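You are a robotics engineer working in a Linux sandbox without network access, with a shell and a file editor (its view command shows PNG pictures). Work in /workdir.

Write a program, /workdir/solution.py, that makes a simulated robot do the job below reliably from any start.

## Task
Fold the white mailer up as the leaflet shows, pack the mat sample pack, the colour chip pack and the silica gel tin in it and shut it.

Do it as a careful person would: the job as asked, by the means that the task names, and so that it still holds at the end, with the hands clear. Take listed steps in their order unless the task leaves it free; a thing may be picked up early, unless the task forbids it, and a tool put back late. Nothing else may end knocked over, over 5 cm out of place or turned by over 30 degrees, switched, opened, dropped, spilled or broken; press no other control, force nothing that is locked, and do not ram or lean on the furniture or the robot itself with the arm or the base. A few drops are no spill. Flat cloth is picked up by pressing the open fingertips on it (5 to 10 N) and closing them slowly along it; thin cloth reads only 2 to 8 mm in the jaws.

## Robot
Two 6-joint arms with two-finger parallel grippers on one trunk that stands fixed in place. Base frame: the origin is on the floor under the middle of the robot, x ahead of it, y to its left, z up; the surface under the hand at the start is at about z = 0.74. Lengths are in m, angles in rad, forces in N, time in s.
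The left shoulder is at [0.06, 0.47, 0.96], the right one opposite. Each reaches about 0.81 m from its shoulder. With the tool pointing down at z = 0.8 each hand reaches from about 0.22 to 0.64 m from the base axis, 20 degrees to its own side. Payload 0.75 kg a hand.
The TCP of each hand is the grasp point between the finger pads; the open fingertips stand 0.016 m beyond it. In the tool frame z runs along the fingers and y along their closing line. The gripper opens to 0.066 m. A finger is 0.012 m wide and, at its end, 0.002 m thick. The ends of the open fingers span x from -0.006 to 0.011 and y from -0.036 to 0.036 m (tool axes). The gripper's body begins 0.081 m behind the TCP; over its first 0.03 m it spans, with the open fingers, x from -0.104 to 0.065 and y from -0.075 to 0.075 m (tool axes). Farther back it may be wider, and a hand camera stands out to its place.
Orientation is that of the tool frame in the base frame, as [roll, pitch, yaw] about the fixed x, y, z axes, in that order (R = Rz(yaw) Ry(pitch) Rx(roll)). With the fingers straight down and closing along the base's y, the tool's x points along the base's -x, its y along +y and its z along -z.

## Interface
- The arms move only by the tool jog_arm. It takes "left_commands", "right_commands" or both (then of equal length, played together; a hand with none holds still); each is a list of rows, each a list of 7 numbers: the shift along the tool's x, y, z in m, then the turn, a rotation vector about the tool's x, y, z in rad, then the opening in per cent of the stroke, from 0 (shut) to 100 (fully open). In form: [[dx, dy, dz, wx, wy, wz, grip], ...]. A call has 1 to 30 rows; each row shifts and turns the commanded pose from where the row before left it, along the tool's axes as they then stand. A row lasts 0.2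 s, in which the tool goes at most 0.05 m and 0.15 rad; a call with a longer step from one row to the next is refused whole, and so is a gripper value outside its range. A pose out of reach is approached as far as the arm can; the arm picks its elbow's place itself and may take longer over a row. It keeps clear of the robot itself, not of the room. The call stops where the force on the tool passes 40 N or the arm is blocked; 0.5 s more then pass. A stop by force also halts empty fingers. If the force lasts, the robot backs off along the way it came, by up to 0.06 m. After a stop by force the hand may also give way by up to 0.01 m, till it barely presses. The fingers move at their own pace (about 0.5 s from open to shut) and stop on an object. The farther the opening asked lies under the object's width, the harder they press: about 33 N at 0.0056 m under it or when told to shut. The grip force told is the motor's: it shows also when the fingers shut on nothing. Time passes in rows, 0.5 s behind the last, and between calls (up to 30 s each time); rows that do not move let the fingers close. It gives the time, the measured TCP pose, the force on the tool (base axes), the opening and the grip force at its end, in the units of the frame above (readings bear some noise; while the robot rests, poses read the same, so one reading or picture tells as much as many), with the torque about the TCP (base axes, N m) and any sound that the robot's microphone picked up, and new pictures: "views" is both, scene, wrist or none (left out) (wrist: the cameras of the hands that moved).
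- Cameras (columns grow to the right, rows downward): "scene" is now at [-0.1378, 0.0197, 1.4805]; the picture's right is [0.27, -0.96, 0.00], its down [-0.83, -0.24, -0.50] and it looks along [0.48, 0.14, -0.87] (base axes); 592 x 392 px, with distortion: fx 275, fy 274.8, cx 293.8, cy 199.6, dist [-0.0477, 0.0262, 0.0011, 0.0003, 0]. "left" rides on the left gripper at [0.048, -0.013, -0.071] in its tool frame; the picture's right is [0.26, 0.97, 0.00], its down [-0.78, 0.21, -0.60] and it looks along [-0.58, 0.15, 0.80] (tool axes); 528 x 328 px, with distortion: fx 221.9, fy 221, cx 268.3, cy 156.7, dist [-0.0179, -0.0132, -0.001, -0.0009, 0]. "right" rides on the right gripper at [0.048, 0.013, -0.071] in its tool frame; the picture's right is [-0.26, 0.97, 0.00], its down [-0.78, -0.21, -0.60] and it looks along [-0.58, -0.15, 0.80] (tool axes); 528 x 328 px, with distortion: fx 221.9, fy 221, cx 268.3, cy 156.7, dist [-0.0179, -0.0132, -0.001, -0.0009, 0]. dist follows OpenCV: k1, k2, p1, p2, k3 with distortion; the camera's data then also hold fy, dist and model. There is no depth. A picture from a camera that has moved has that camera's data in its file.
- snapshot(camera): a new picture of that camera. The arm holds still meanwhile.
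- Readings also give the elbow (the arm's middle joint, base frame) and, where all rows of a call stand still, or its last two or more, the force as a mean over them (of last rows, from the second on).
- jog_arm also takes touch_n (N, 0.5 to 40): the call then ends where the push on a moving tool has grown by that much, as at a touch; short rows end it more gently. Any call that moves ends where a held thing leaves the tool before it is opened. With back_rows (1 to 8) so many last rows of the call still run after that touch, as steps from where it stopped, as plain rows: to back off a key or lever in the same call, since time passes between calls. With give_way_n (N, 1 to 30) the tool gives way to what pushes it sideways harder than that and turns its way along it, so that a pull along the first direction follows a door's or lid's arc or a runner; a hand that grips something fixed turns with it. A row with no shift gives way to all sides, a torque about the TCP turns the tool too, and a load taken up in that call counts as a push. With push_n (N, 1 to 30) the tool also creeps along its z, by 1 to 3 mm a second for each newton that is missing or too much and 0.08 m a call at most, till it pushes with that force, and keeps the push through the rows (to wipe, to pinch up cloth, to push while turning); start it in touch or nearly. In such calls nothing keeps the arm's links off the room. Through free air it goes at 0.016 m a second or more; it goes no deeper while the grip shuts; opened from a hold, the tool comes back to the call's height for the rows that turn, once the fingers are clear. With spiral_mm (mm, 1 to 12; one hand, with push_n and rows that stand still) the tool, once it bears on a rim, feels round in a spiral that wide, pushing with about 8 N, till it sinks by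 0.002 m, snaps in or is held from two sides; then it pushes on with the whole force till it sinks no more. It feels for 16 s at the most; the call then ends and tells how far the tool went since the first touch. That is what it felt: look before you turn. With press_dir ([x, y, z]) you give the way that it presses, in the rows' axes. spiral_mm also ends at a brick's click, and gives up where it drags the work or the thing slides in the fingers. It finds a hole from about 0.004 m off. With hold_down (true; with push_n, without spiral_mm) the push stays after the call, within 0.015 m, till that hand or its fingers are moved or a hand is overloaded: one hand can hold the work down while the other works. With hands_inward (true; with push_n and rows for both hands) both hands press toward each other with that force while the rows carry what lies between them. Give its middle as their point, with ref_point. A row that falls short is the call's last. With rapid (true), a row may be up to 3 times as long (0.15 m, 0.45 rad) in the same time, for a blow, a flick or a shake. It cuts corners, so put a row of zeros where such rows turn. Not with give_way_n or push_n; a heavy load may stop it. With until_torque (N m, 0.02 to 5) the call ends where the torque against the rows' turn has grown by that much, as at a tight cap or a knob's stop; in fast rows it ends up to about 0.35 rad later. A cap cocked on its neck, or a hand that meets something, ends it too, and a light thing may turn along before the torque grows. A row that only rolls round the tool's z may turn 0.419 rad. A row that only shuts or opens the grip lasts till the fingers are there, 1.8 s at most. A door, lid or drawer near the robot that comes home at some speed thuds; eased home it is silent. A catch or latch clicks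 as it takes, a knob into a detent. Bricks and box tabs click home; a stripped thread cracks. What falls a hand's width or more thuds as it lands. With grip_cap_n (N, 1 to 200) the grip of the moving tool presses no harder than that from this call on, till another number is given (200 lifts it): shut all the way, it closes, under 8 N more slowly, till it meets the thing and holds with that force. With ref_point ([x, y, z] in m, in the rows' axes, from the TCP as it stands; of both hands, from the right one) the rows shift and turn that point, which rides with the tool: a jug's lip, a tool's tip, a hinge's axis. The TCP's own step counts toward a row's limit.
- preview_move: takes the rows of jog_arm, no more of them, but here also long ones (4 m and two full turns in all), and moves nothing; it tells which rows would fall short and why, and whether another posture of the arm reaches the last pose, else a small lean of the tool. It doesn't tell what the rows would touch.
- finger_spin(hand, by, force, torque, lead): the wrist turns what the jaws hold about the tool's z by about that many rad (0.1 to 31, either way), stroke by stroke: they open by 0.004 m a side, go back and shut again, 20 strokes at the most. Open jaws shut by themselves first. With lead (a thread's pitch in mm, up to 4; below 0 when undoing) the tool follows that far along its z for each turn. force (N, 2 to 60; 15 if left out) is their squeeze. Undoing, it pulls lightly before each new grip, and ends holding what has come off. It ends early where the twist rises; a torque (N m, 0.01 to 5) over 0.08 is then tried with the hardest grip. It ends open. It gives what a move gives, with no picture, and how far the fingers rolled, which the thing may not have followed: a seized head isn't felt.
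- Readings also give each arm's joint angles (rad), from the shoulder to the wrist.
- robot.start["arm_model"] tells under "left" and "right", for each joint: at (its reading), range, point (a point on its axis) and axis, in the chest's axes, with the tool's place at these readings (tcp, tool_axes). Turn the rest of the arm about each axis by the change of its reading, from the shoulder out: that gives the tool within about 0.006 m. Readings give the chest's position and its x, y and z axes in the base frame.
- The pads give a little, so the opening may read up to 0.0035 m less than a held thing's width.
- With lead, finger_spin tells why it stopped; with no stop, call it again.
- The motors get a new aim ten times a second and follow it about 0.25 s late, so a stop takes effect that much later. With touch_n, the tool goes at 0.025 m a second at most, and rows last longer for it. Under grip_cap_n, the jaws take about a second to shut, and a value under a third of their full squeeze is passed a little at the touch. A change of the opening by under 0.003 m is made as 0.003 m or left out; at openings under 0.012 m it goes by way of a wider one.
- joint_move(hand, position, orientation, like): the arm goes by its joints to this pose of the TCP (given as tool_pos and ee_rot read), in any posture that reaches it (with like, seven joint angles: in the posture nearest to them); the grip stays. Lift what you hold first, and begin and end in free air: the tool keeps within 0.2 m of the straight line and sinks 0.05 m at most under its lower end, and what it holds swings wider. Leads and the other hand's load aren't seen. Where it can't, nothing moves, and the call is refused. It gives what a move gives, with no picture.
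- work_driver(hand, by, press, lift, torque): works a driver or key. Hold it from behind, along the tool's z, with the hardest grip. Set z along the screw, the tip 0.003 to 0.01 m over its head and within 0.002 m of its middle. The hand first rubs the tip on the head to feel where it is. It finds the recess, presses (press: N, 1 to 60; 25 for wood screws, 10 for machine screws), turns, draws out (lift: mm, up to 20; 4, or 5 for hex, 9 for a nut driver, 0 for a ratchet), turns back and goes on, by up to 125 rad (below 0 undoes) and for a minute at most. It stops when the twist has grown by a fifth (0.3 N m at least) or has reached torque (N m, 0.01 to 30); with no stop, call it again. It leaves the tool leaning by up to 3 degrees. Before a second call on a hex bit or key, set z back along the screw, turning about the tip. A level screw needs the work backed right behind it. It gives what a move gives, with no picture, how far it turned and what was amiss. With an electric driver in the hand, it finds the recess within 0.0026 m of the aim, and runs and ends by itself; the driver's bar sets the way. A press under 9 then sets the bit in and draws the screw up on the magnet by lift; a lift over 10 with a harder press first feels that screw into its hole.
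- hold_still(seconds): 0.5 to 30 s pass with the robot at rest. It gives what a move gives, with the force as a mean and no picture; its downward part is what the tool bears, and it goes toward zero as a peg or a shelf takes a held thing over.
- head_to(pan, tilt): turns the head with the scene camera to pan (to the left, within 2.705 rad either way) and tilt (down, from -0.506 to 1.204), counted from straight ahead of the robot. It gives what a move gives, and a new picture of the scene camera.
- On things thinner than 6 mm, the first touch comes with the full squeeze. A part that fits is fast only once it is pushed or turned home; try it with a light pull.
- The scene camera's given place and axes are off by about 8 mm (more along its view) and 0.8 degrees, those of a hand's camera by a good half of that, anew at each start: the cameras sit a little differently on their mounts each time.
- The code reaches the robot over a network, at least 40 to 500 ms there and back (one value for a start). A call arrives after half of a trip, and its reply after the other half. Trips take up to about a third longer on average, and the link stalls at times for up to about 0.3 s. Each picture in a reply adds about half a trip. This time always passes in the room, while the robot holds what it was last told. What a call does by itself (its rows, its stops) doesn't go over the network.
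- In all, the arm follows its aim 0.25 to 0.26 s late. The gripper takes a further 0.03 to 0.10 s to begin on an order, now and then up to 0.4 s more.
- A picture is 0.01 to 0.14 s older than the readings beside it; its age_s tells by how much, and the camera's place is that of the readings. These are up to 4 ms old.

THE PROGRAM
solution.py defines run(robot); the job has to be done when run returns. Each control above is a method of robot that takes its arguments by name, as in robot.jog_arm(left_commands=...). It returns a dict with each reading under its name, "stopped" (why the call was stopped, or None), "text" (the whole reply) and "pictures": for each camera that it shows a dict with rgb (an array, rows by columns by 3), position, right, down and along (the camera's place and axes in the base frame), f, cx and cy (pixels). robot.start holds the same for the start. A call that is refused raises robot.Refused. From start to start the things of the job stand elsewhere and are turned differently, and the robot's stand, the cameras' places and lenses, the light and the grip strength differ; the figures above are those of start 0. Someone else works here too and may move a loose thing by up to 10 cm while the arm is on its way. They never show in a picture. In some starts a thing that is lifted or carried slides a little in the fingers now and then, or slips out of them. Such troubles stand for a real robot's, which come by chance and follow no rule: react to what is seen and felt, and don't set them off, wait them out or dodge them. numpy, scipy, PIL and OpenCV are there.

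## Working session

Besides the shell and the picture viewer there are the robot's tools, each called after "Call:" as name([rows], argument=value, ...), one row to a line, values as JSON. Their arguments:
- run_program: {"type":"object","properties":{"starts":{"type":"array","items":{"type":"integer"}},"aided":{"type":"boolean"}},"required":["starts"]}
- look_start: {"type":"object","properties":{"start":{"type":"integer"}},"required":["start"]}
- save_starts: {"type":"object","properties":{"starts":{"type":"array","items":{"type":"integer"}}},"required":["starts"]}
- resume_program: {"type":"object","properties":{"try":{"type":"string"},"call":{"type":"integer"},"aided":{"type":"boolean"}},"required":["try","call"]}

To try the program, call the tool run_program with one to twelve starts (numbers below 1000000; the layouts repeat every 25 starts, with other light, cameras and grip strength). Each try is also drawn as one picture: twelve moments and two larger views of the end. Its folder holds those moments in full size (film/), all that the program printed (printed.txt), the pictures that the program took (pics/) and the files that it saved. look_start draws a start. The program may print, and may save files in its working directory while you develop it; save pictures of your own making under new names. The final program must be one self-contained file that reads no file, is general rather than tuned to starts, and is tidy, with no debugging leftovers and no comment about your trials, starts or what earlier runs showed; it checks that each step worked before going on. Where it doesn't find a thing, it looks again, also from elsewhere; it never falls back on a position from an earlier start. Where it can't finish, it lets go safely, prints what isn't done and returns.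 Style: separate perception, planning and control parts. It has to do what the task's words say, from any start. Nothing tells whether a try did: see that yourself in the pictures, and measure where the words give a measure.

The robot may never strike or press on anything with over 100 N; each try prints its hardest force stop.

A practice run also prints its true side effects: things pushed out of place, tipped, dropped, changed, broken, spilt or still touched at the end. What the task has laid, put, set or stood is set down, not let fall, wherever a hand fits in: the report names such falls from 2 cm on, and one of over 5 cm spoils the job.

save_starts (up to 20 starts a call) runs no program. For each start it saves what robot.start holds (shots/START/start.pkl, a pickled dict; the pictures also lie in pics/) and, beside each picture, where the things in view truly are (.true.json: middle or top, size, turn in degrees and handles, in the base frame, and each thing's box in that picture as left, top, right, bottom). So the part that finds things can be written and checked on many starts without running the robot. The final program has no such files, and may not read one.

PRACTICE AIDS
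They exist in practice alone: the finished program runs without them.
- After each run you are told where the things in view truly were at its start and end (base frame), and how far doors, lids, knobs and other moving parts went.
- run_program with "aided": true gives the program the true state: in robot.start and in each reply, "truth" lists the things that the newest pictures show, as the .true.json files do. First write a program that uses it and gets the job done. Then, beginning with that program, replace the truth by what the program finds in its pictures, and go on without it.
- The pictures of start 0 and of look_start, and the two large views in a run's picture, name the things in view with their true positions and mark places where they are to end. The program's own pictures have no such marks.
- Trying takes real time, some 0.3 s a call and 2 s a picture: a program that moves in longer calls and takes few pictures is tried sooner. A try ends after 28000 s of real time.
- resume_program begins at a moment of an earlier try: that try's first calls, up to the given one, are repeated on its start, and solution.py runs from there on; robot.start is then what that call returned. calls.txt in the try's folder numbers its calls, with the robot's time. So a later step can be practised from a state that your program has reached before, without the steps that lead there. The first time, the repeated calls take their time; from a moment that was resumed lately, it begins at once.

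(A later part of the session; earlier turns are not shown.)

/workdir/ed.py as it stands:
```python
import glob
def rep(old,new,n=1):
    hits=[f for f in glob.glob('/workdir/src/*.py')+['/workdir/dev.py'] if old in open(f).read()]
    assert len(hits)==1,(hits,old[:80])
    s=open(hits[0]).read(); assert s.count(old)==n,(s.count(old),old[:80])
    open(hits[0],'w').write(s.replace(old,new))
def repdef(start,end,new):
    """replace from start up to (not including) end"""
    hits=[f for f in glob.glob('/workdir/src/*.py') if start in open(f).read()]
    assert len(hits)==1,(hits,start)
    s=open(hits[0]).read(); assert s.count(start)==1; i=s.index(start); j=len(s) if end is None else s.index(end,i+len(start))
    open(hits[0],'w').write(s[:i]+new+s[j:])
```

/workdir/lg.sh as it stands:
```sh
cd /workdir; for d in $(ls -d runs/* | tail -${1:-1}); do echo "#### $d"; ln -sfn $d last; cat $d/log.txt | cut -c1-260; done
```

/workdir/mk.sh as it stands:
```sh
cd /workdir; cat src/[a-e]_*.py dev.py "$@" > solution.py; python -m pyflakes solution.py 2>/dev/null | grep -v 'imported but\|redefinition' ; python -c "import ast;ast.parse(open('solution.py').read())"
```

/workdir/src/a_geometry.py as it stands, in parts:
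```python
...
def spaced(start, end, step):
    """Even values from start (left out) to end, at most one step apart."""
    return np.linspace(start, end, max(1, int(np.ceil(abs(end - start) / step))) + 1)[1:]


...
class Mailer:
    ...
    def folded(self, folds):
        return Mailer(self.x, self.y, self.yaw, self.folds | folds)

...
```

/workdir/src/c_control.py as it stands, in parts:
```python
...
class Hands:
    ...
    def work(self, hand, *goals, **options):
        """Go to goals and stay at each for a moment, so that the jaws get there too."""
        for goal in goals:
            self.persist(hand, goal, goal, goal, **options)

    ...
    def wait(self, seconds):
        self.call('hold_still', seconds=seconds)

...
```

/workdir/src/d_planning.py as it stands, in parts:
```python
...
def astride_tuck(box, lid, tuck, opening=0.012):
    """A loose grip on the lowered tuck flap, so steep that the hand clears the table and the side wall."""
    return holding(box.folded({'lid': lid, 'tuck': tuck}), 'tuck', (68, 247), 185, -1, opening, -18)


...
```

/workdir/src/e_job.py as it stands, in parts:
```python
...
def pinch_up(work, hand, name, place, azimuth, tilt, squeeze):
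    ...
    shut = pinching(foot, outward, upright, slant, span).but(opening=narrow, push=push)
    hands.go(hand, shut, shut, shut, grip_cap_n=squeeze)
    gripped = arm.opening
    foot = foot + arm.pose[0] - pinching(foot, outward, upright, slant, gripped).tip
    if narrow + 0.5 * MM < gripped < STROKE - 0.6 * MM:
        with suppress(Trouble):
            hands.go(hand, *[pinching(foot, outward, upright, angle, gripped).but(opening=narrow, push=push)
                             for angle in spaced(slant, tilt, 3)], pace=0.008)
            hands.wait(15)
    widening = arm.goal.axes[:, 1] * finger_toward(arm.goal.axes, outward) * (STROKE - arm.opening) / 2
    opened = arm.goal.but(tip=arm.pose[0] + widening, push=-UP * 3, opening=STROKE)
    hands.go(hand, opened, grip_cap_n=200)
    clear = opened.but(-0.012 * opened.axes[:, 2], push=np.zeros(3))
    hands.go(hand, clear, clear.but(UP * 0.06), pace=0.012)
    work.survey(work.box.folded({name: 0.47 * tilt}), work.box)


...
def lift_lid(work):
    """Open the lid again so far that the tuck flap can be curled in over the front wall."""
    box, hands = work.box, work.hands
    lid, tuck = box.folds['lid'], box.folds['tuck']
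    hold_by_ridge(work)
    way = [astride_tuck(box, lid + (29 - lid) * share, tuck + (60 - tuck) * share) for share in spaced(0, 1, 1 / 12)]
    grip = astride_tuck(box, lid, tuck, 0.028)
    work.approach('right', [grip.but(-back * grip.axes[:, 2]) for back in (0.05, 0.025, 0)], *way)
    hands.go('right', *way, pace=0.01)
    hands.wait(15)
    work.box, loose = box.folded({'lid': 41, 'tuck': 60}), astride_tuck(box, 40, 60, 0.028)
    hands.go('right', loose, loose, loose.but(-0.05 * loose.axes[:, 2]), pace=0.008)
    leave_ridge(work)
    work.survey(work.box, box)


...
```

Call:
resume_program(try="124_start115", call=1154, aided=true)

```text
start 115: the program ran to its end; ended at 2576 s after 107 calls; force stops 0; side effects: none; picture: runs/132_start115/film.png
truly, at the start (base frame, m): white mailer middle [0.388, 0.041, 0.741], turned -66.0 degrees; mat sample pack middle [0.534, -0.23, 0.748], turned -137.0 degrees; white mailer inside top [0.392, 0.043, 0.743], turned -66.0 degrees; colour chip pack middle [0.456, 0.432, 0.748], turned 26.0 degrees; silica gel tin middle [0.631, 0.436, 0.748], turned 129.0 degrees; white mailer front wall middle [0.313, 0.008, 0.741], turned to -0.0 degrees (shut 90.0, open 0.0); white mailer right front ear middle [0.362, -0.1, 0.741], turned to -0.0 degrees (shut 90.0, open 0.0); white mailer right outer wall middle [0.441, -0.076, 0.741], turned to -0.0 degrees (shut 90.0, open 0.0); white mailer right wall top middle [0.455, -0.107, 0.741], turned to 0.0 degrees (shut 90.0, open 0.0); white mailer left inner wall middle [0.308, 0.221, 0.741], turned to 0.0 degrees (shut 90.0, open 0.0); white mailer left front ear middle [0.266, 0.116, 0.741], turned to -0.0 degrees (shut 90.0, open 0.0);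 white mailer left back ear middle [0.415, 0.183, 0.741], turned to 0.0 degrees (shut 90.0, open 0.0); white mailer left wall top middle [0.322, 0.19, 0.741], turned to 0.0 degrees (shut 90.0, open 0.0); white mailer right inner wall middle [0.469, -0.138, 0.741], turned to 0.0 degrees (shut 90.0, open 0.0); white mailer left lid wing middle [0.494, 0.209, 0.741], turned to 0.0 degrees (shut 90.0, open 0.0); white mailer left outer wall middle [0.336, 0.159, 0.741], turned to -0.0 degrees (shut 90.0, open 0.0)
truly, at the end (base frame, m): white mailer left wall top middle [0.417, 0.092, 0.802], turned to 94.1 degrees (shut 90.0, open 0.0); white mailer right wall top middle [0.435, -0.098, 0.802], turned to 90.9 degrees (shut 90.0, open 0.0); white mailer left outer wall middle [0.416, 0.095, 0.772], turned to 89.6 degrees (shut 90.0, open 0.0); white mailer left lid wing middle [0.419, 0.084, 0.778], turned to 88.5 degrees (shut 90.0, open 0.0); white mailer right inner wall middle [0.435, -0.094, 0.772], turned to 88.4 degrees (shut 90.0, open 0.0)
truly, parts that move: white mailer front wall turns from 90 (shut) to 0 (open) degrees: -0 at the start, -0 to 90.9 on the way, 89.2 at the end; white mailer right front ear turns from 90 (shut) to 0 (open) degrees: -0 at the start, -0 to 89.5 on the way, 89.4 at the end; white mailer right outer wall turns from 90 (shut) to 0 (open) degrees: -0 at the start, -0 to 89.6 on the way, 89.5 at the end; white mailer right wall top turns from 90 (shut) to 0 (open) degrees: 0 at the start, 0 to 91 on the way, 90.9 at the end; white mailer left inner wall turns from 90 (shut) to 0 (open) degrees: 0 at the start, 0 to 88.3 on the way, 85.7 at the end; white mailer left front ear turns from 90 (shut) to 0 (open) degrees: -0 at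 the start, -0 to -0 on the way, -0 at the end; white mailer left back ear turns from 90 (shut) to 0 (open) degrees: 0 at the start, 0 to 0 on the way, 0 at the end; white mailer left wall top turns from 90 (shut) to 0 (open) degrees: 0 at the start, 0 to 94.9 on the way, 94.1 at the end
```

```bash
cd /workdir && sh lg.sh 1
```

```text
#### runs/132_start115
    . 1158 approach:1679 l e[0 -1 0] F[-2 -3 1] o65.8 g0.1 [429,0,-85,t0] F=91 lid=64 tuck=61 w+=88 w-=88
    . 1159 approach:1681 l e[1 0 2] F[-3 -2 4] o65.8 g0.4 [429,0,-85,t0] F=91 lid=64 tuck=61 w+=88 w-=89
    . 1160 hold_by_ridge:2351 l e[0 0 0] F[-2 0 10] o65.8 g0.1 [429,0,-85,t0] F=91 lid=64 tuck=61 w+=88 w-=88
    . 1161 hold_by_ridge:2351 l e[0 0 0] F[0 3 20] o65.8 g0.1 [429,0,-85,t0] F=91 lid=64 tuck=61 w+=88 w-=88
    . 1163 approach:1679 r e[0 -2 -1] F[1 -2 2] o28.1 g0.1 [429,0,-85,t0] F=91 lid=63 tuck=61 w+=88 w-=88
    . 1164 approach:1680 r e[0 1 -1] F[2 -2 2] o28.1 g0.0 [429,0,-85,t0] F=91 lid=63 tuck=61 w+=88 w-=88
    . 1165 approach:1681 r e[0 1 0] F[1 -2 2] o28.1 g0.1 [429,0,-85,t0] F=91 lid=63 tuck=61 w+=88 w-=88
    . 1166 lift_lid:2387 r e[-1 2 0] F[1 -2 -1] o12.2 g0.2 [429,0,-85,t0] F=91 lid=30 tuck=58 w+=84 w-=85
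    . 1168 lift_lid:2390 r e[-1 3 0] F[-2 3 -3] o28.2 g0.0 [428,0,-85,t0] F=91 lid=29 tuck=68 w+=83 w-=84
    . 1169 release:1702 l e[0 2 0] F[1 3 -3] o65.8 g0.0 [428,-1,-85,t0] F=91 lid=28 tuck=68 w+=83 w-=83
    . 1170 leave_ridge:2356 l e[0 1 -1] F[3 4 -2] o65.8 g0.1 [428,-1,-85,t0] F=91 lid=28 tuck=68 w+=83 w-=83
    . 1178 look_from:1727 r e[-1 -1 0] F[2 -3 1] o66.0 g0.1 [428,-1,-85,t0] F=91 lid=28 tuck=68 w+=83 w-=83
1154 lift lid again 37s:  [428,-1,-85,t0] B=90 F=91 lid=28 tuck=68 w+=83 w-=83 | d(-1,1,0)  447/871 pk20,5
1181 shut lid 65s:  [428,-2,-85,t0] B=91 F=90 lid=82 tuck=96 w+=89 w-=88 | d(0,1,1) w-:83 594/915 pk22,10
1238 press lid home 25s:  [426,-3,-84,t0] B=91 F=89 lid=91 tuck=88 w+=89 w-=88 | d(-1,1,-0) lid:85 w-:83 562/960 pk4,13
END None
final [426,-3,-84,t0] B=91 F=89 lid=91 tuck=88 w+=89 w-=88 tops 91 94 [ 0  3 11  0] [ 0  5 27  0] [-1  5 43  0]
calls 1261 time 133 cpu 13
```

```bash
cd /workdir && python - <<'E'
from ed import *
rep("lid + (29 - lid) * share, tuck + (60 - tuck) * share) for share in spaced(0, 1, 1 / 12)]","lid + (35 - lid) * share, tuck + (62 - tuck) * share) for share in spaced(0, 1, 1 / 12)]")
rep('''    hands.wait(15)
    work.box, loose = box.folded({'lid': 41, 'tuck': 60}), astride_tuck(box, 40, 60, 0.028)
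''','''    hands.wait(10)
    work.box, loose = box.folded({'lid': 37, 'tuck': 61}), astride_tuck(box, 37, 61, 0.028)
''')
E
cat > exp.py <<'E'
STEPS=4; RESUME=[('124_start115',1100),('124_start115',1154),('124_start115',1208),('124_start116',1188)]
ONLY=('lid','tuck','front','wing'); BOTH=False
E
sh mk.sh exp.py
```

```text
(no output)
```

Call:
resume_program(try="124_start115", call=1208, aided=true)

```text
start 115: the program ran to its end; ended at 2674 s after 102 calls; force stops 0; side effects: none; picture: runs/133_start115/film.png
truly, at the start (base frame, m): white mailer middle [0.388, 0.041, 0.741], turned -66.0 degrees; mat sample pack middle [0.534, -0.23, 0.748], turned -137.0 degrees; white mailer inside top [0.392, 0.043, 0.743], turned -66.0 degrees; colour chip pack middle [0.456, 0.432, 0.748], turned 26.0 degrees; silica gel tin middle [0.631, 0.436, 0.748], turned 129.0 degrees; white mailer front wall middle [0.313, 0.008, 0.741], turned to -0.0 degrees (shut 90.0, open 0.0); white mailer right front ear middle [0.362, -0.1, 0.741], turned to -0.0 degrees (shut 90.0, open 0.0); white mailer right outer wall middle [0.441, -0.076, 0.741], turned to -0.0 degrees (shut 90.0, open 0.0); white mailer right wall top middle [0.455, -0.107, 0.741], turned to 0.0 degrees (shut 90.0, open 0.0); white mailer left inner wall middle [0.308, 0.221, 0.741], turned to 0.0 degrees (shut 90.0, open 0.0); white mailer left front ear middle [0.266, 0.116, 0.741], turned to -0.0 degrees (shut 90.0, open 0.0); white mailer left back ear middle [0.415, 0.183, 0.741], turned to 0.0 degrees (shut 90.0, open 0.0); white mailer left wall top middle [0.322, 0.19, 0.741], turned to 0.0 degrees (shut 90.0, open 0.0); white mailer right inner wall middle [0.469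, -0.138, 0.741], turned to 0.0 degrees (shut 90.0, open 0.0); white mailer left lid wing middle [0.494, 0.209, 0.741], turned to 0.0 degrees (shut 90.0, open 0.0); white mailer left outer wall middle [0.336, 0.159, 0.741], turned to -0.0 degrees (shut 90.0, open 0.0)
truly, at the end (base frame, m): white mailer left wall top middle [0.422, 0.089, 0.802], turned to 90.8 degrees (shut 90.0, open 0.0); white mailer right wall top middle [0.461, -0.098, 0.802], turned to 90.8 degrees (shut 90.0, open 0.0); white mailer left outer wall middle [0.421, 0.092, 0.772], turned to 89.5 degrees (shut 90.0, open 0.0); white mailer left lid wing middle [0.425, 0.081, 0.778], turned to 88.9 degrees (shut 90.0, open 0.0); white mailer right outer wall middle [0.462, -0.101, 0.772], turned to 89.5 degrees (shut 90.0, open 0.0); white mailer right inner wall middle [0.46, -0.094, 0.772], turned to 88.5 degrees (shut 90.0, open 0.0)
truly, parts that move: white mailer front wall turns from 90 (shut) to 0 (open) degrees: -0 at the start, -0 to 91.3 on the way, 89.2 at the end; white mailer right front ear turns from 90 (shut) to 0 (open) degrees: -0 at the start, -0 to 89.5 on the way, 89.5 at the end; white mailer right outer wall turns from 90 (shut) to 0 (open) degrees: -0 at the start, -0 to 89.6 on the way, 89.5 at the end; white mailer right wall top turns from 90 (shut) to 0 (open) degrees: 0 at the start, 0 to 91 on the way, 90.8 at the end; white mailer left inner wall turns from 90 (shut) to 0 (open) degrees: 0 at the start, 0 to 88.5 on the way, 88.5 at the end; white mailer left front ear turns from 90 (shut) to 0 (open) degrees: -0 at the start, -0 to -0 on the way, -0 at the end; white mailer left back ear turns from 90 (shut) to 0 (open) degrees: 0 at the start, 0 to 0 on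 the way, 0 at the end; white mailer left wall top turns from 90 (shut) to 0 (open) degrees: 0 at the start, 0 to 91.1 on the way, 90.8 at the end
```

Call:
resume_program(try="124_start115", call=1100, aided=true)

```text
start 115: the program ran to its end; ended at 2399 s after 77 calls; force stops 0; side effects: none; picture: runs/134_start115/film.png
truly, at the start (base frame, m): white mailer middle [0.388, 0.041, 0.741], turned -66.0 degrees; mat sample pack middle [0.534, -0.23, 0.748], turned -137.0 degrees; white mailer inside top [0.392, 0.043, 0.743], turned -66.0 degrees; colour chip pack middle [0.456, 0.432, 0.748], turned 26.0 degrees; silica gel tin middle [0.631, 0.436, 0.748], turned 129.0 degrees; white mailer front wall middle [0.313, 0.008, 0.741], turned to -0.0 degrees (shut 90.0, open 0.0); white mailer right front ear middle [0.362, -0.1, 0.741], turned to -0.0 degrees (shut 90.0, open 0.0); white mailer right outer wall middle [0.441, -0.076, 0.741], turned to -0.0 degrees (shut 90.0, open 0.0); white mailer right wall top middle [0.455, -0.107, 0.741], turned to 0.0 degrees (shut 90.0, open 0.0); white mailer left inner wall middle [0.308, 0.221, 0.741], turned to 0.0 degrees (shut 90.0, open 0.0); white mailer left front ear middle [0.266, 0.116, 0.741], turned to -0.0 degrees (shut 90.0, open 0.0); white mailer left back ear middle [0.415, 0.183, 0.741], turned to 0.0 degrees (shut 90.0, open 0.0); white mailer left wall top middle [0.322, 0.19, 0.741], turned to 0.0 degrees (shut 90.0, open 0.0); white mailer right inner wall middle [0.469, -0.138, 0.741], turned to 0.0 degrees (shut 90.0, open 0.0); white mailer left lid wing middle [0.494, 0.209, 0.741], turned to 0.0 degrees (shut 90.0, open 0.0); white mailer left outer wall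 middle [0.336, 0.159, 0.741], turned to -0.0 degrees (shut 90.0, open 0.0)
truly, at the end (base frame, m): white mailer left wall top middle [0.418, 0.095, 0.802], turned to 91.1 degrees (shut 90.0, open 0.0); white mailer right wall top middle [0.432, -0.095, 0.802], turned to 91.0 degrees (shut 90.0, open 0.0); white mailer left outer wall middle [0.418, 0.099, 0.772], turned to 89.5 degrees (shut 90.0, open 0.0); white mailer left lid wing middle [0.42, 0.088, 0.778], turned to 89.0 degrees (shut 90.0, open 0.0); white mailer right inner wall middle [0.431, -0.091, 0.772], turned to 88.4 degrees (shut 90.0, open 0.0)
truly, parts that move: white mailer front wall turns from 90 (shut) to 0 (open) degrees: -0 at the start, -0 to 89.7 on the way, 89.2 at the end; white mailer right front ear turns from 90 (shut) to 0 (open) degrees: -0 at the start, -0 to 89.5 on the way, 89.4 at the end; white mailer right outer wall turns from 90 (shut) to 0 (open) degrees: -0 at the start, -0 to 89.6 on the way, 89.5 at the end; white mailer right wall top turns from 90 (shut) to 0 (open) degrees: 0 at the start, 0 to 91.2 on the way, 91 at the end; white mailer left inner wall turns from 90 (shut) to 0 (open) degrees: 0 at the start, 0 to 88.3 on the way, 88.3 at the end; white mailer left front ear turns from 90 (shut) to 0 (open) degrees: -0 at the start, -0 to -0 on the way, -0 at the end; white mailer left back ear turns from 90 (shut) to 0 (open) degrees: 0 at the start, 0 to 0 on the way, 0 at the end; white mailer left wall top turns from 90 (shut) to 0 (open) degrees: 0 at the start, 0 to 91.3 on the way, 91.1 at the end
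```

```bash
cd /workdir && sh lg.sh 2; cat > exp.py <<'E'
STEPS=5; RESUME=('124_start113',475)
E
sh mk.sh exp.py
```

```text
#### runs/133_start115
1208 lift lid again 33s:  [442,-3,-78,t0] B=90 F=91 lid=37 tuck=59 w+=87 w-=87 | d(-2,2,-0)  523/850 pk22,5
1235 shut lid 59s:  [442,-4,-78,t0] B=91 F=89 lid=89 tuck=90 w+=89 w-=89 | d(-1,1,-0) lid:84 tuck:100 w+:81 628/1008 pk19,10
1287 press lid home 23s:  [442,-4,-78,t0] B=91 F=89 lid=91 tuck=88 w+=89 w-=89 | d(-1,-0,-0) lid:85 w+:81 599/1019 pk4,11
END None
final [442,-4,-78,t0] B=91 F=89 lid=91 tuck=88 w+=89 w-=89 tops 91 91 [ 0  1 11  0] [-1  2 27  0] [-2  2 43  0]
calls 1310 time 121 cpu 13
#### runs/134_start115
1100 shut lid 61s:  [425,0,-86,t0] B=91 F=89 lid=91 tuck=88 w+=89 w-=89 | d(-1,1,0)  557/970 pk22,9
1154 press lid home 25s:  [425,0,-86,t0] B=91 F=89 lid=91 tuck=88 w+=89 w-=89 | d(-1,1,0)  555/984 pk4,9
END None
final [425,0,-86,t0] B=91 F=89 lid=91 tuck=88 w+=89 w-=89 tops 91 91 [ 1  1 11  0] [ 1  3 27  0] [ 1  4 43  0]
calls 1177 time 92 cpu 9
```

Call:
resume_program(try="124_start113", call=475, aided=true)

```text
start 113: the program ran to its end; ended at 1311 s after 247 calls; force stops 0; side effects: none; picture: runs/135_start113/film.png
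truly, at the start (base frame, m): white mailer middle [0.304, 0.121, 0.741], turned -56.0 degrees; mat sample pack middle [0.415, -0.188, 0.748], turned 44.0 degrees; white mailer inside top [0.307, 0.123, 0.743], turned -56.0 degrees; colour chip pack middle [0.279, 0.522, 0.748], turned 142.0 degrees; silica gel tin middle [0.474, 0.408, 0.748], turned -151.0 degrees; white mailer right front ear middle [0.303, -0.022, 0.741], turned to -0.0 degrees (shut 90.0, open 0.0); white mailer front wall middle [0.236, 0.075, 0.741], turned to -0.0 degrees (shut 90.0, open 0.0); white mailer right outer wall middle [0.377, 0.014, 0.741], turned to -0.0 degrees (shut 90.0, open 0.0); white mailer right wall top middle [0.396, -0.014, 0.741], turned to 0.0 degrees (shut 90.0, open 0.0); white mailer right inner wall middle [0.414, -0.041, 0.741], turned to 0.0 degrees (shut 90.0, open 0.0); white mailer right back ear middle [0.438, 0.069, 0.741], turned to 0.0 degrees (shut 90.0, open 0.0); white mailer back wall middle [0.373, 0.168, 0.741], turned to -0.0 degrees (shut 90.0, open 0.0); white mailer left outer wall middle [0.232, 0.228, 0.741], turned to -0.0 degrees (shut 90.0, open 0.0); white mailer left lid wing middle [0.379, 0.304, 0.741], turned to 0.0 degrees (shut 90.0, open 0.0); white mailer left back ear middle [0.305, 0.265, 0.741], turned to 0.0 degrees (shut 90.0, open 0.0); white mailer right lid wing middle [0.502, 0.123, 0.741], turned to 0.0 degrees (shut 90.0, open 0.0)
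truly, at the end (base frame, m): white mailer middle [0.413, -0.002, 0.741], turned -91.0 degrees; mat sample pack middle [0.425, -0.374, 0.748], turned 0.0 degrees; white mailer inside top [0.417, -0.002, 0.743], turned -91.0 degrees; colour chip pack middle [0.279, 0.522, 0.748], turned 142.0 degrees; silica gel tin middle [0.474, 0.408, 0.748], turned -151.0 degrees; white mailer left wall top middle [0.415, 0.093, 0.802], turned to 90.8 degrees (shut 90.0, open 0.0); white mailer right front ear middle [0.38, -0.098, 0.771], turned to 84.4 degrees (shut 90.0, open 0.0); white mailer left front ear middle [0.385, 0.094, 0.771], turned to 89.4 degrees (shut 90.0, open 0.0); white mailer front wall middle [0.36, -0.001, 0.772], turned to 88.1 degrees (shut 90.0, open 0.0); white mailer left inner wall middle [0.415, 0.089, 0.772], turned to 88.5 degrees (shut 90.0, open 0.0); white mailer left outer wall middle [0.415, 0.097, 0.772], turned to 89.5 degrees (shut 90.0, open 0.0); white mailer right back ear middle [0.442, -0.1, 0.771], turned to 82.8 degrees (shut 90.0, open 0.0); white mailer right outer wall middle [0.41, -0.131, 0.742], turned to 0.1 degrees (shut 90.0, open 0.0); white mailer right lid wing middle [0.495, -0.113, 0.844], turned to 5.8 degrees (shut 90.0, open 0.0); white mailer right wall top middle [0.409, -0.165, 0.742], turned to -0.1 degrees (shut 90.0, open 0.0); white mailer left lid wing middle [0.501, 0.105, 0.843], turned to 0.2 degrees (shut 90.0, open 0.0)
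truly, parts that move: white mailer right front ear turns from 90 (shut) to 0 (open) degrees: -0 at the start, -26.8 to 142.1 on the way, 84.4 at the end; white mailer front wall turns from 90 (shut) to 0 (open) degrees: -0 at the start, -0 to 146 on the way, 88.1 at the end; white mailer right outer wall turns from 90 (shut) to 0 (open) degrees: -0 at the start, -0.1 to 0.6 on the way, 0.1 at the end; white mailer right wall top turns from 90 (shut) to 0 (open) degrees: 0 at the start, -0.2 to 1.3 on the way, -0.1 at the end; white mailer right inner wall turns from 90 (shut) to 0 (open) degrees: 0 at the start, 0 to 35.8 on the way, 16.4 at the end; white mailer right back ear turns from 90 (shut) to 0 (open) degrees: 0 at the start, -38.6 to 139.7 on the way, 82.8 at the end; white mailer back wall turns from 90 (shut) to 0 (open) degrees: -0 at the start, -0.3 to 150.7 on the way, 88 at the end; white mailer left outer wall turns from 90 (shut) to 0 (open) degrees: -0 at the start, -0.2 to 90.5 on the way, 89.5 at the end
```

```bash
cd /workdir && sh lg.sh 1
```

```text
#### runs/135_start113
475 turn right ears in 69s:  [412,2,-92,t0] B=78 BE+=83 BE-=83 F=77 FE+=85 FE-=84 i+=16 i-=16 w+=6 | d(2,1,0) w+:0 655/963 pk19,7
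555 square walls 31s:  [412,2,-92,t0] B=91 BE+=83 BE-=83 F=88 FE+=85 FE-=84 i+=16 i-=16 w+=6 | d(1,1,0) w+:0 625/1058 pk18,7
590 raise left side wall 38s:  [412,2,-92,t0] B=87 BE+=83 BE-=84 F=86 FE+=85 FE-=84 i+=16 i-=18 o-=50 w+=6 | d(1,1,1) w+:0 631/1041 pk6,17
   ! 673 heard: click, click
630 lock left side wall 43s:  [414,2,-92,t0] B=88 BE+=83 F=88 FE+=84 i+=16 w+=6 | d(0,-0,1) w+:0 604/1001 pk22,19
692 bend lid back 41s:  [413,-2,-91,t0] B=88 BE+=83 F=88 FE+=84 i+=16 lid=-36 w+=6 | d(1,2,0) w+:0 571/1010 pk20,7
stop before raise the right side wall 722
calls 722 time 222 cpu 28
```

```bash
cd /workdir && echo "MAXFAIL=6" > exp.py && sh mk.sh exp.py
```

```text
(no output)
```

Call:
run_program(starts=[200,202,204,205,206,208,209,210,211,214,221,223], aided=true)

```text
start 200: the program ran to its end; ended at 2126 s after 1121 calls; force stops 0; side effects: none; picture: runs/136_start200/film.png
truly, at the start (base frame, m): white mailer middle [0.358, 0.015, 0.741], turned -119.0 degrees; mat sample pack middle [0.509, -0.293, 0.748], turned -3.0 degrees; white mailer inside top [0.362, 0.013, 0.743], turned -119.0 degrees; colour chip pack middle [0.315, 0.342, 0.748], turned 50.0 degrees; silica gel tin middle [0.536, 0.235, 0.748], turned -117.0 degrees; white mailer left inner wall middle [0.454, 0.186, 0.741], turned to 0.0 degrees (shut 90.0, open 0.0); white mailer left wall top middle [0.438, 0.157, 0.741], turned to 0.0 degrees (shut 90.0, open 0.0); white mailer right outer wall middle [0.295, -0.097, 0.741], turned to -0.0 degrees (shut 90.0, open 0.0); white mailer right back ear middle [0.371, -0.128, 0.741], turned to 0.0 degrees (shut 90.0, open 0.0); white mailer right wall top middle [0.278, -0.127, 0.741], turned to 0.0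 degrees (shut 90.0, open 0.0); white mailer left outer wall middle [0.421, 0.128, 0.741], turned to -0.0 degrees (shut 90.0, open 0.0); white mailer left front ear middle [0.345, 0.158, 0.741], turned to -0.0 degrees (shut 90.0, open 0.0); white mailer right inner wall middle [0.262, -0.156, 0.741], turned to 0.0 degrees (shut 90.0, open 0.0); white mailer right front ear middle [0.229, -0.048, 0.741], turned to -0.0 degrees (shut 90.0, open 0.0); white mailer right lid wing middle [0.448, -0.161, 0.741], turned to 0.0 degrees (shut 90.0, open 0.0); white mailer back wall middle [0.431, -0.026, 0.741], turned to -0.0 degrees (shut 90.0, open 0.0)
truly, at the end (base frame, m): white mailer left wall top middle [0.417, 0.1, 0.802], turned to 90.7 degrees (shut 90.0, open 0.0); white mailer left front ear middle [0.387, 0.1, 0.771], turned to 89.4 degrees (shut 90.0, open 0.0); white mailer right wall top middle [0.417, -0.091, 0.802], turned to 91.6 degrees (shut 90.0, open 0.0); white mailer left outer wall middle [0.417, 0.103, 0.772], turned to 89.5 degrees (shut 90.0, open 0.0); white mailer left inner wall middle [0.417, 0.096, 0.772], turned to 88.7 degrees (shut 90.0, open 0.0); white mailer left lid wing middle [0.418, 0.092, 0.778], turned to 89.0 degrees (shut 90.0, open 0.0); white mailer right outer wall middle [0.417, -0.094, 0.772], turned to 89.5 degrees (shut 90.0, open 0.0); white mailer right inner wall middle [0.417, -0.087, 0.772], turned to 87.8 degrees (shut 90.0, open 0.0)
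truly, parts that move: white mailer left inner wall turns from 90 (shut) to 0 (open) degrees: 0 at the start, 0 to 111.1 on the way, 88.7 at the end; white mailer left wall top turns from 90 (shut) to 0 (open) degrees: 0 at the start, -0.1 to 94.9 on the way, 90.7 at the end; white mailer right outer wall turns from 90 (shut) to 0 (open) degrees: -0 at the start, -0.2 to 90.4 on the way, 89.5 at the end; white mailer right back ear turns from 90 (shut) to 0 (open) degrees: 0 at the start, -28.2 to 143.5 on the way, 89.5 at the end; white mailer right wall top turns from 90 (shut) to 0 (open) degrees: 0 at the start, 0 to 98.4 on the way, 91.6 at the end; white mailer left outer wall turns from 90 (shut) to 0 (open) degrees: -0 at the start, -0.2 to 90.8 on the way, 89.5 at the end; white mailer left front ear turns from 90 (shut) to 0 (open) degrees: -0 at the start, -24.4 to 132.9 on the way, 89.4 at the end; white mailer right inner wall turns from 90 (shut) to 0 (open) degrees: 0 at the start, 0 to 110.8 on the way, 87.8 at the end
Could not set aside the mat sample pack: the mat sample pack is not where it was.

start 202: the program ran to its end; ended at 210 s after 159 calls; force stops 0; side effects: none; picture: runs/136_start202/film.png
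truly, at the start (base frame, m): white mailer middle [0.324, -0.12, 0.741], turned -132.0 degrees; mat sample pack middle [0.402, -0.416, 0.748], turned 45.0 degrees; white mailer inside top [0.327, -0.123, 0.743], turned -132.0 degrees; colour chip pack middle [0.425, 0.288, 0.748], turned -54.0 degrees; silica gel tin middle [0.511, 0.147, 0.748], turned -39.0 degrees; white mailer left front ear middle [0.341, 0.022, 0.741], turned to -0.0 degrees (shut 90.0, open 0.0); white mailer front wall middle [0.262, -0.065, 0.741], turned to 0.0 degrees (shut 90.0, open 0.0); white mailer back wall middle [0.386, -0.175, 0.741], turned to -0.0 degrees (shut 90.0, open 0.0); white mailer right outer wall middle [0.238, -0.216, 0.741], turned to -0.0 degrees (shut 90.0, open 0.0); white mailer right back ear middle [0.307, -0.262, 0.741], turned to 0.0 degrees (shut 90.0, open 0.0); white mailer left outer wall middle [0.41, -0.023, 0.741], turned to -0.0 degrees (shut 90.0, open 0.0); white mailer left wall top middle [0.432, 0.002, 0.741], turned to 0.0 degrees (shut 90.0, open 0.0); white mailer right wall top middle [0.216, -0.242, 0.741], turned to 0.0 degrees (shut 90.0, open 0.0); white mailer left inner wall middle [0.454, 0.027, 0.741], turned to 0.0 degrees (shut 90.0, open 0.0); white mailer right front ear middle [0.185, -0.154, 0.741], turned to -0.0 degrees (shut 90.0, open 0.0); white mailer lid middle [0.447, -0.229, 0.741], turned to -0.0 degrees (shut 90.0, open 0.0)
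truly, at the end (base frame, m): white mailer middle [0.324, -0.12, 0.741], turned -132.0 degrees; mat sample pack middle [0.402, -0.416, 0.748], turned 45.0 degrees; white mailer inside top [0.327, -0.123, 0.743], turned -132.0 degrees; colour chip pack middle [0.347, 0.371, 0.748], turned 0.0 degrees; silica gel tin middle [0.511, 0.147, 0.748], turned -39.0 degrees; white mailer left inner wall middle [0.454, 0.027, 0.741], turned to 0.0 degrees (shut 90.0, open 0.0); white mailer left wall top middle [0.432, 0.002, 0.741], turned to 0.0 degrees (shut 90.0, open 0.0); white mailer left front ear middle [0.341, 0.022, 0.741], turned to -0.0 degrees (shut 90.0, open 0.0); white mailer right lid wing middle [0.375, -0.311, 0.741], turned to 0.0 degrees (shut 90.0, open 0.0); white mailer left outer wall middle [0.41, -0.023, 0.741], turned to -0.0 degrees (shut 90.0, open 0.0); leaflet middle [0.739, 0.043, 0.873], turned -75.0 degrees; white mailer right back ear middle [0.307, -0.262, 0.741], turned to 0.0 degrees (shut 90.0, open 0.0); white mailer right inner wall middle [0.194, -0.267, 0.741], turned to 0.0 degrees (shut 90.0, open 0.0); white mailer right wall top middle [0.216, -0.242, 0.741], turned to 0.0 degrees (shut 90.0, open 0.0); white mailer right outer wall middle [0.238, -0.216, 0.741], turned to -0.0 degrees (shut 90.0, open 0.0); white mailer left back ear middle [0.463, -0.086, 0.741], turned to 0.0 degrees (shut 90.0, open 0.0)
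truly, parts that move: white mailer left front ear turns from 90 (shut) to 0 (open) degrees: -0 at the start, -0 to -0 on the way, -0 at the end; white mailer front wall turns from 90 (shut) to 0 (open) degrees: 0 at the start, 0 to 0 on the way, 0 at the end; white mailer back wall turns from 90 (shut) to 0 (open) degrees: -0 at the start, -0 to -0 on the way, -0 at the end; white mailer right outer wall turns from 90 (shut) to 0 (open) degrees: -0 at the start, -0 to -0 on the way, -0 at the end; white mailer right back ear turns from 90 (shut) to 0 (open) degrees: 0 at the start, 0 to 0 on the way, 0 at the end; white mailer left outer wall turns from 90 (shut) to 0 (open) degrees: -0 at the start, -0 to -0 on the way, -0 at the end; white mailer left wall top turns from 90 (shut) to 0 (open) degrees: 0 at the start, 0 to 0 on the way, 0 at the end; white mailer right wall top turns from 90 (shut) to 0 (open) degrees: 0 at the start, 0 to 0 on the way, 0 at the end
Could not set aside the silica gel tin: the silica gel tin is not in the jaws.
Could not set aside the silica gel tin: the silica gel tin is not in the jaws.
Could not set aside the silica gel tin: the silica gel tin is not in the jaws.
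Could not set aside the silica gel tin: the silica gel tin is not in the jaws.
Could not set aside the silica gel tin: the silica gel tin is not in the jaws.
Could not set aside the silica gel tin: the silica gel tin is not in the jaws.

start 204: the program ran to its end; ended at 1975 s after 1183 calls; force stops 0; side effects: none; picture: runs/136_start204/film.png
truly, at the start (base frame, m): white mailer middle [0.317, 0.014, 0.741], turned -81.0 degrees; mat sample pack middle [0.493, -0.233, 0.748], turned -106.0 degrees; white mailer inside top [0.321, 0.014, 0.743], turned -81.0 degrees; colour chip pack middle [0.463, 0.312, 0.748], turned 12.0 degrees; silica gel tin middle [0.326, 0.387, 0.748], turned 12.0 degrees; white mailer right outer wall middle [0.338, -0.113, 0.741], turned to -0.0 degrees (shut 90.0, open 0.0); white mailer right back ear middle [0.417, -0.089, 0.741], turned to 0.0 degrees (shut 90.0, open 0.0); white mailer right wall top middle [0.344, -0.147, 0.741], turned to 0.0 degrees (shut 90.0, open 0.0); white mailer back wall middle [0.399, 0.027, 0.741], turned to -0.0 degrees (shut 90.0, open 0.0); white mailer right front ear middle [0.256, -0.116, 0.741], turned to -0.0 degrees (shut 90.0, open 0.0); white mailer right inner wall middle [0.349, -0.18, 0.741], turned to 0.0 degrees (shut 90.0, open 0.0); white mailer front wall middle [0.235, 0.0, 0.741], turned to -0.0 degrees (shut 90.0, open 0.0); white mailer left inner wall middle [0.285, 0.207, 0.741], turned to 0.0 degrees (shut 90.0, open 0.0); white mailer left wall top middle [0.29, 0.174, 0.741], turned to 0.0 degrees (shut 90.0, open 0.0); white mailer right lid wing middle [0.497, -0.067, 0.741], turned to 0.0 degrees (shut 90.0, open 0.0); white mailer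 left back ear middle [0.378, 0.144, 0.741], turned to 0.0 degrees (shut 90.0, open 0.0)
truly, at the end (base frame, m): white mailer right wall top middle [0.409, -0.1, 0.802], turned to 93.2 degrees (shut 90.0, open 0.0); white mailer right outer wall middle [0.409, -0.104, 0.772], turned to 89.6 degrees (shut 90.0, open 0.0); white mailer left wall top middle [0.412, 0.09, 0.803], turned to 90.3 degrees (shut 90.0, open 0.0); white mailer right inner wall middle [0.409, -0.097, 0.772], turned to 86.1 degrees (shut 90.0, open 0.0); white mailer left front ear middle [0.382, 0.09, 0.771], turned to 89.4 degrees (shut 90.0, open 0.0); white mailer left outer wall middle [0.412, 0.093, 0.772], turned to 89.5 degrees (shut 90.0, open 0.0); white mailer left inner wall middle [0.412, 0.086, 0.773], turned to 89.1 degrees (shut 90.0, open 0.0); white mailer left lid wing middle [0.413, 0.082, 0.778], turned to 88.9 degrees (shut 90.0, open 0.0)
truly, parts that move: white mailer right outer wall turns from 90 (shut) to 0 (open) degrees: -0 at the start, -0.1 to 90.4 on the way, 89.6 at the end; white mailer right back ear turns from 90 (shut) to 0 (open) degrees: 0 at the start, -33 to 144 on the way, 89.5 at the end; white mailer right wall top turns from 90 (shut) to 0 (open) degrees: 0 at the start, -0.8 to 98.4 on the way, 93.2 at the end; white mailer back wall turns from 90 (shut) to 0 (open) degrees: -0 at the start, -0.3 to 149.3 on the way, 91.1 at the end; white mailer right front ear turns from 90 (shut) to 0 (open) degrees: -0 at the start, -23.5 to 134.7 on the way, 89.5 at the end; white mailer right inner wall turns from 90 (shut) to 0 (open) degrees: 0 at the start, 0 to 107.2 on the way, 86.1 at the end; white mailer front wall turns from 90 (shut) to 0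 (open) degrees: -0 at the start, -0 to 144.8 on the way, 89.3 at the end; white mailer left inner wall turns from 90 (shut) to 0 (open) degrees: 0 at the start, 0 to 111.6 on the way, 89.1 at the end
Could not raise the back wall: the right hand does not reach all the way.

start 205: the program ran to its end; ended at 2310 s after 1172 calls; force stops 0; side effects: none; picture: runs/136_start205/film.png
truly, at the start (base frame, m): white mailer middle [0.268, 0.029, 0.741], turned -99.0 degrees; mat sample pack middle [0.519, -0.276, 0.748], turned 151.0 degrees; white mailer inside top [0.272, 0.029, 0.743], turned -99.0 degrees; colour chip pack middle [0.528, 0.235, 0.748], turned 35.0 degrees; silica gel tin middle [0.358, 0.313, 0.748], turned -143.0 degrees; white mailer right outer wall middle [0.248, -0.098, 0.741], turned to -0.0 degrees (shut 90.0, open 0.0); white mailer left inner wall middle [0.298, 0.223, 0.741], turned to 0.0 degrees (shut 90.0, open 0.0); white mailer right back ear middle [0.33, -0.1, 0.741], turned to 0.0 degrees (shut 90.0, open 0.0); white mailer left wall top middle [0.293, 0.19, 0.741], turned to 0.0 degrees (shut 90.0, open 0.0); white mailer right wall top middle [0.242, -0.132, 0.741], turned to 0.0 degrees (shut 90.0, open 0.0); white mailer left back ear middle [0.367, 0.133, 0.741], turned to 0.0 degrees (shut 90.0, open 0.0); white mailer back wall middle [0.35, 0.016, 0.741], turned to -0.0 degrees (shut 90.0, open 0.0); white mailer left outer wall middle [0.288, 0.157, 0.741], turned to -0.0 degrees (shut 90.0, open 0.0); white mailer right inner wall middle [0.237, -0.164, 0.741], turned to 0.0 degrees (shut 90.0, open 0.0); white mailer right front ear middle [0.169, -0.075, 0.741], turned to -0.0 degrees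 (shut 90.0, open 0.0); white mailer left lid wing middle [0.447, 0.112, 0.741], turned to 0.0 degrees (shut 90.0, open 0.0)
truly, at the end (base frame, m): white mailer right wall top middle [0.422, -0.098, 0.802], turned to 91.8 degrees (shut 90.0, open 0.0); white mailer left wall top middle [0.416, 0.092, 0.802], turned to 91.0 degrees (shut 90.0, open 0.0); white mailer right outer wall middle [0.422, -0.102, 0.772], turned to 89.6 degrees (shut 90.0, open 0.0); white mailer left front ear middle [0.386, 0.091, 0.771], turned to 89.4 degrees (shut 90.0, open 0.0); white mailer right inner wall middle [0.422, -0.095, 0.772], turned to 87.6 degrees (shut 90.0, open 0.0); white mailer left outer wall middle [0.416, 0.095, 0.772], turned to 89.5 degrees (shut 90.0, open 0.0); white mailer left lid wing middle [0.417, 0.084, 0.778], turned to 88.9 degrees (shut 90.0, open 0.0)
truly, parts that move: white mailer right outer wall turns from 90 (shut) to 0 (open) degrees: -0 at the start, -0.2 to 90.4 on the way, 89.6 at the end; white mailer left inner wall turns from 90 (shut) to 0 (open) degrees: 0 at the start, -0.1 to 111.5 on the way, 88.4 at the end; white mailer right back ear turns from 90 (shut) to 0 (open) degrees: 0 at the start, -29.3 to 135.7 on the way, 89.5 at the end; white mailer left wall top turns from 90 (shut) to 0 (open) degrees: 0 at the start, 0 to 97.6 on the way, 91 at the end; white mailer right wall top turns from 90 (shut) to 0 (open) degrees: 0 at the start, 0 to 98.5 on the way, 91.8 at the end; white mailer left back ear turns from 90 (shut) to 0 (open) degrees: 0 at the start, -29.3 to 137.8 on the way, 89.5 at the end; white mailer back wall turns from 90 (shut) to 0 (open) degrees: -0 at the start, -0.3 to 148.5 on the way, 91.2 at the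 end; white mailer left outer wall turns from 90 (shut) to 0 (open) degrees: -0 at the start, -0.2 to 90.5 on the way, 89.5 at the end
Could not raise the back wall: the right hand does not reach all the way.

start 206: the program ran to its end; ended at 1863 s after 1080 calls; force stops 0; side effects: none; picture: runs/136_start206/film.png
truly, at the start (base frame, m): white mailer middle [0.356, -0.043, 0.741], turned -142.0 degrees; mat sample pack middle [0.337, -0.43, 0.748], turned -19.0 degrees; white mailer inside top [0.359, -0.046, 0.743], turned -142.0 degrees; colour chip pack middle [0.303, 0.26, 0.748], turned -153.0 degrees; silica gel tin middle [0.55, 0.212, 0.748], turned -124.0 degrees; white mailer left front ear middle [0.399, 0.094, 0.741], turned to -0.0 degrees (shut 90.0, open 0.0); white mailer front wall middle [0.305, 0.022, 0.741], turned to 0.0 degrees (shut 90.0, open 0.0); white mailer right lid wing middle [0.372, -0.24, 0.741], turned to 0.0 degrees (shut 90.0, open 0.0); white mailer right back ear middle [0.314, -0.18, 0.741], turned to 0.0 degrees (shut 90.0, open 0.0); white mailer left outer wall middle [0.458, 0.036, 0.741], turned to -0.0 degrees (shut 90.0, open 0.0); white mailer left wall top middle [0.484, 0.057, 0.741], turned to 0.0 degrees (shut 90.0, open 0.0); white mailer lid middle [0.458, -0.173, 0.741], turned to -0.0 degrees (shut 90.0, open 0.0); white mailer back wall middle [0.408, -0.109, 0.741], turned to -0.0 degrees (shut 90.0, open 0.0); white mailer left inner wall middle [0.511, 0.078, 0.741], turned to 0.0 degrees (shut 90.0, open 0.0); white mailer right outer wall middle [0.255, -0.123, 0.741], turned to -0.0 degrees (shut 90.0, open 0.0); white mailer right wall top middle [0.228, -0.144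, 0.741], turned to 0.0 degrees (shut 90.0, open 0.0)
truly, at the end (base frame, m): white mailer right wall top middle [0.409, -0.1, 0.802], turned to 93.3 degrees (shut 90.0, open 0.0); white mailer left wall top middle [0.406, 0.091, 0.803], turned to 90.2 degrees (shut 90.0, open 0.0); white mailer left front ear middle [0.376, 0.09, 0.771], turned to 89.4 degrees (shut 90.0, open 0.0); white mailer right inner wall middle [0.409, -0.096, 0.772], turned to 86.0 degrees (shut 90.0, open 0.0); white mailer left outer wall middle [0.406, 0.094, 0.772], turned to 89.5 degrees (shut 90.0, open 0.0); white mailer left lid wing middle [0.407, 0.083, 0.778], turned to 88.9 degrees (shut 90.0, open 0.0)
truly, parts that move: white mailer left front ear turns from 90 (shut) to 0 (open) degrees: -0 at the start, -23.5 to 133.5 on the way, 89.4 at the end; white mailer front wall turns from 90 (shut) to 0 (open) degrees: 0 at the start, 0 to 144.8 on the way, 89.2 at the end; white mailer right lid wing turns from 90 (shut) to 0 (open) degrees: 0 at the start, 0 to 97 on the way, 88.9 at the end; white mailer right back ear turns from 90 (shut) to 0 (open) degrees: 0 at the start, -27.8 to 141.8 on the way, 89.5 at the end; white mailer left outer wall turns from 90 (shut) to 0 (open) degrees: -0 at the start, -0.2 to 90.5 on the way, 89.5 at the end; white mailer left wall top turns from 90 (shut) to 0 (open) degrees: 0 at the start, -0.1 to 95.2 on the way, 90.2 at the end; white mailer lid turns from 90 (shut) to 0 (open) degrees: -0 at the start, -64.9 to 91.4 on the way, 91.4 at the end; white mailer back wall turns from 90 (shut) to 0 (open) degrees: -0 at the start, -0.5 to 147.9 on the way, 91.2 at the end

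start 208: the program ran to its end; ended at 2133 s after 1200 calls; force stops 0; side effects: none; picture: runs/136_start208/film.png
truly, at the start (base frame, m): white mailer middle [0.353, 0.098, 0.741], turned -87.0 degrees; mat sample pack middle [0.463, -0.273, 0.748], turned 69.0 degrees; white mailer inside top [0.357, 0.098, 0.743], turned -87.0 degrees; colour chip pack middle [0.42, 0.376, 0.748], turned -178.0 degrees; silica gel tin middle [0.547, 0.313, 0.748], turned -76.0 degrees; white mailer right outer wall middle [0.359, -0.031, 0.741], turned to -0.0 degrees (shut 90.0, open 0.0); white mailer right wall top middle [0.361, -0.065, 0.741], turned to 0.0 degrees (shut 90.0, open 0.0); white mailer right inner wall middle [0.362, -0.098, 0.741], turned to 0.0 degrees (shut 90.0, open 0.0); white mailer right front ear middle [0.277, -0.024, 0.741], turned to -0.0 degrees (shut 90.0, open 0.0); white mailer right back ear middle [0.44, -0.016, 0.741], turned to 0.0 degrees (shut 90.0, open 0.0); white mailer front wall middle [0.27, 0.094, 0.741], turned to -0.0 degrees (shut 90.0, open 0.0); white mailer back wall middle [0.436, 0.102, 0.741], turned to -0.0 degrees (shut 90.0, open 0.0); white mailer right lid wing middle [0.523, -0.004, 0.741], turned to 0.0 degrees (shut 90.0, open 0.0); white mailer lid middle [0.517, 0.105, 0.741], turned to -0.0 degrees (shut 90.0, open 0.0); white mailer left wall top middle [0.346, 0.26, 0.741], turned to 0.0 degrees (shut 90.0, open 0.0); white mailer left inner wall middle [0.344, 0.294, 0.741], turned to 0.0 degrees (shut 90.0, open 0.0)
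truly, at the end (base frame, m): white mailer right wall top middle [0.411, -0.097, 0.802], turned to 91.2 degrees (shut 90.0, open 0.0); white mailer left wall top middle [0.415, 0.093, 0.803], turned to 89.2 degrees (shut 90.0, open 0.0); white mailer right inner wall middle [0.411, -0.093, 0.772], turned to 88.1 degrees (shut 90.0, open 0.0); white mailer left front ear middle [0.386, 0.094, 0.771], turned to 89.4 degrees (shut 90.0, open 0.0); white mailer left outer wall middle [0.415, 0.097, 0.772], turned to 89.5 degrees (shut 90.0, open 0.0); white mailer left lid wing middle [0.416, 0.085, 0.778], turned to 89.0 degrees (shut 90.0, open 0.0)
truly, parts that move: white mailer right outer wall turns from 90 (shut) to 0 (open) degrees: -0 at the start, -0.5 to 90.4 on the way, 89.5 at the end; white mailer right wall top turns from 90 (shut) to 0 (open) degrees: 0 at the start, -3.8 to 99.4 on the way, 91.2 at the end; white mailer right inner wall turns from 90 (shut) to 0 (open) degrees: 0 at the start, 0 to 110.1 on the way, 88.1 at the end; white mailer right front ear turns from 90 (shut) to 0 (open) degrees: -0 at the start, -26.8 to 135.1 on the way, 89.4 at the end; white mailer right back ear turns from 90 (shut) to 0 (open) degrees: 0 at the start, -27.8 to 145 on the way, 89.5 at the end; white mailer front wall turns from 90 (shut) to 0 (open) degrees: -0 at the start, -0 to 146 on the way, 89.2 at the end; white mailer back wall turns from 90 (shut) to 0 (open) degrees: -0 at the start, -0.5 to 148.1 on the way, 91.2 at the end; white mailer right lid wing turns from 90 (shut) to 0 (open) degrees: 0 at the start, 0 to 97.3 on the way, 89 at the end

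start 209: the program ran to its end; ended at 2271 s after 1302 calls; force stops 0; side effects: none; picture: runs/136_start209/film.png
truly, at the start (base frame, m): white mailer middle [0.319, -0.071, 0.741], turned -99.0 degrees; mat sample pack middle [0.496, -0.332, 0.748], turned 89.0 degrees; white mailer inside top [0.323, -0.071, 0.743], turned -99.0 degrees; colour chip pack middle [0.458, 0.301, 0.748], turned 87.0 degrees; silica gel tin middle [0.563, 0.183, 0.748], turned 127.0 degrees; white mailer back wall middle [0.401, -0.084, 0.741], turned to -0.0 degrees (shut 90.0, open 0.0); white mailer right outer wall middle [0.298, -0.198, 0.741], turned to -0.0 degrees (shut 90.0, open 0.0); white mailer right back ear middle [0.38, -0.2, 0.741], turned to 0.0 degrees (shut 90.0, open 0.0); white mailer left inner wall middle [0.351, 0.123, 0.741], turned to 0.0 degrees (shut 90.0, open 0.0); white mailer front wall middle [0.237, -0.057, 0.741], turned to -0.0 degrees (shut 90.0, open 0.0); white mailer right wall top middle [0.292, -0.231, 0.741], turned to 0.0 degrees (shut 90.0, open 0.0); white mailer left wall top middle [0.346, 0.09, 0.741], turned to 0.0 degrees (shut 90.0, open 0.0); white mailer right front ear middle [0.219, -0.174, 0.741], turned to -0.0 degrees (shut 90.0, open 0.0); white mailer left outer wall middle [0.34, 0.057, 0.741], turned to -0.0 degrees (shut 90.0, open 0.0); white mailer lid middle [0.481, -0.097, 0.741], turned to -0.0 degrees (shut 90.0, open 0.0); white mailer right inner wall middle [0.287, -0.264, 0.741], turned to 0.0 degrees (shut 90.0, open 0.0)
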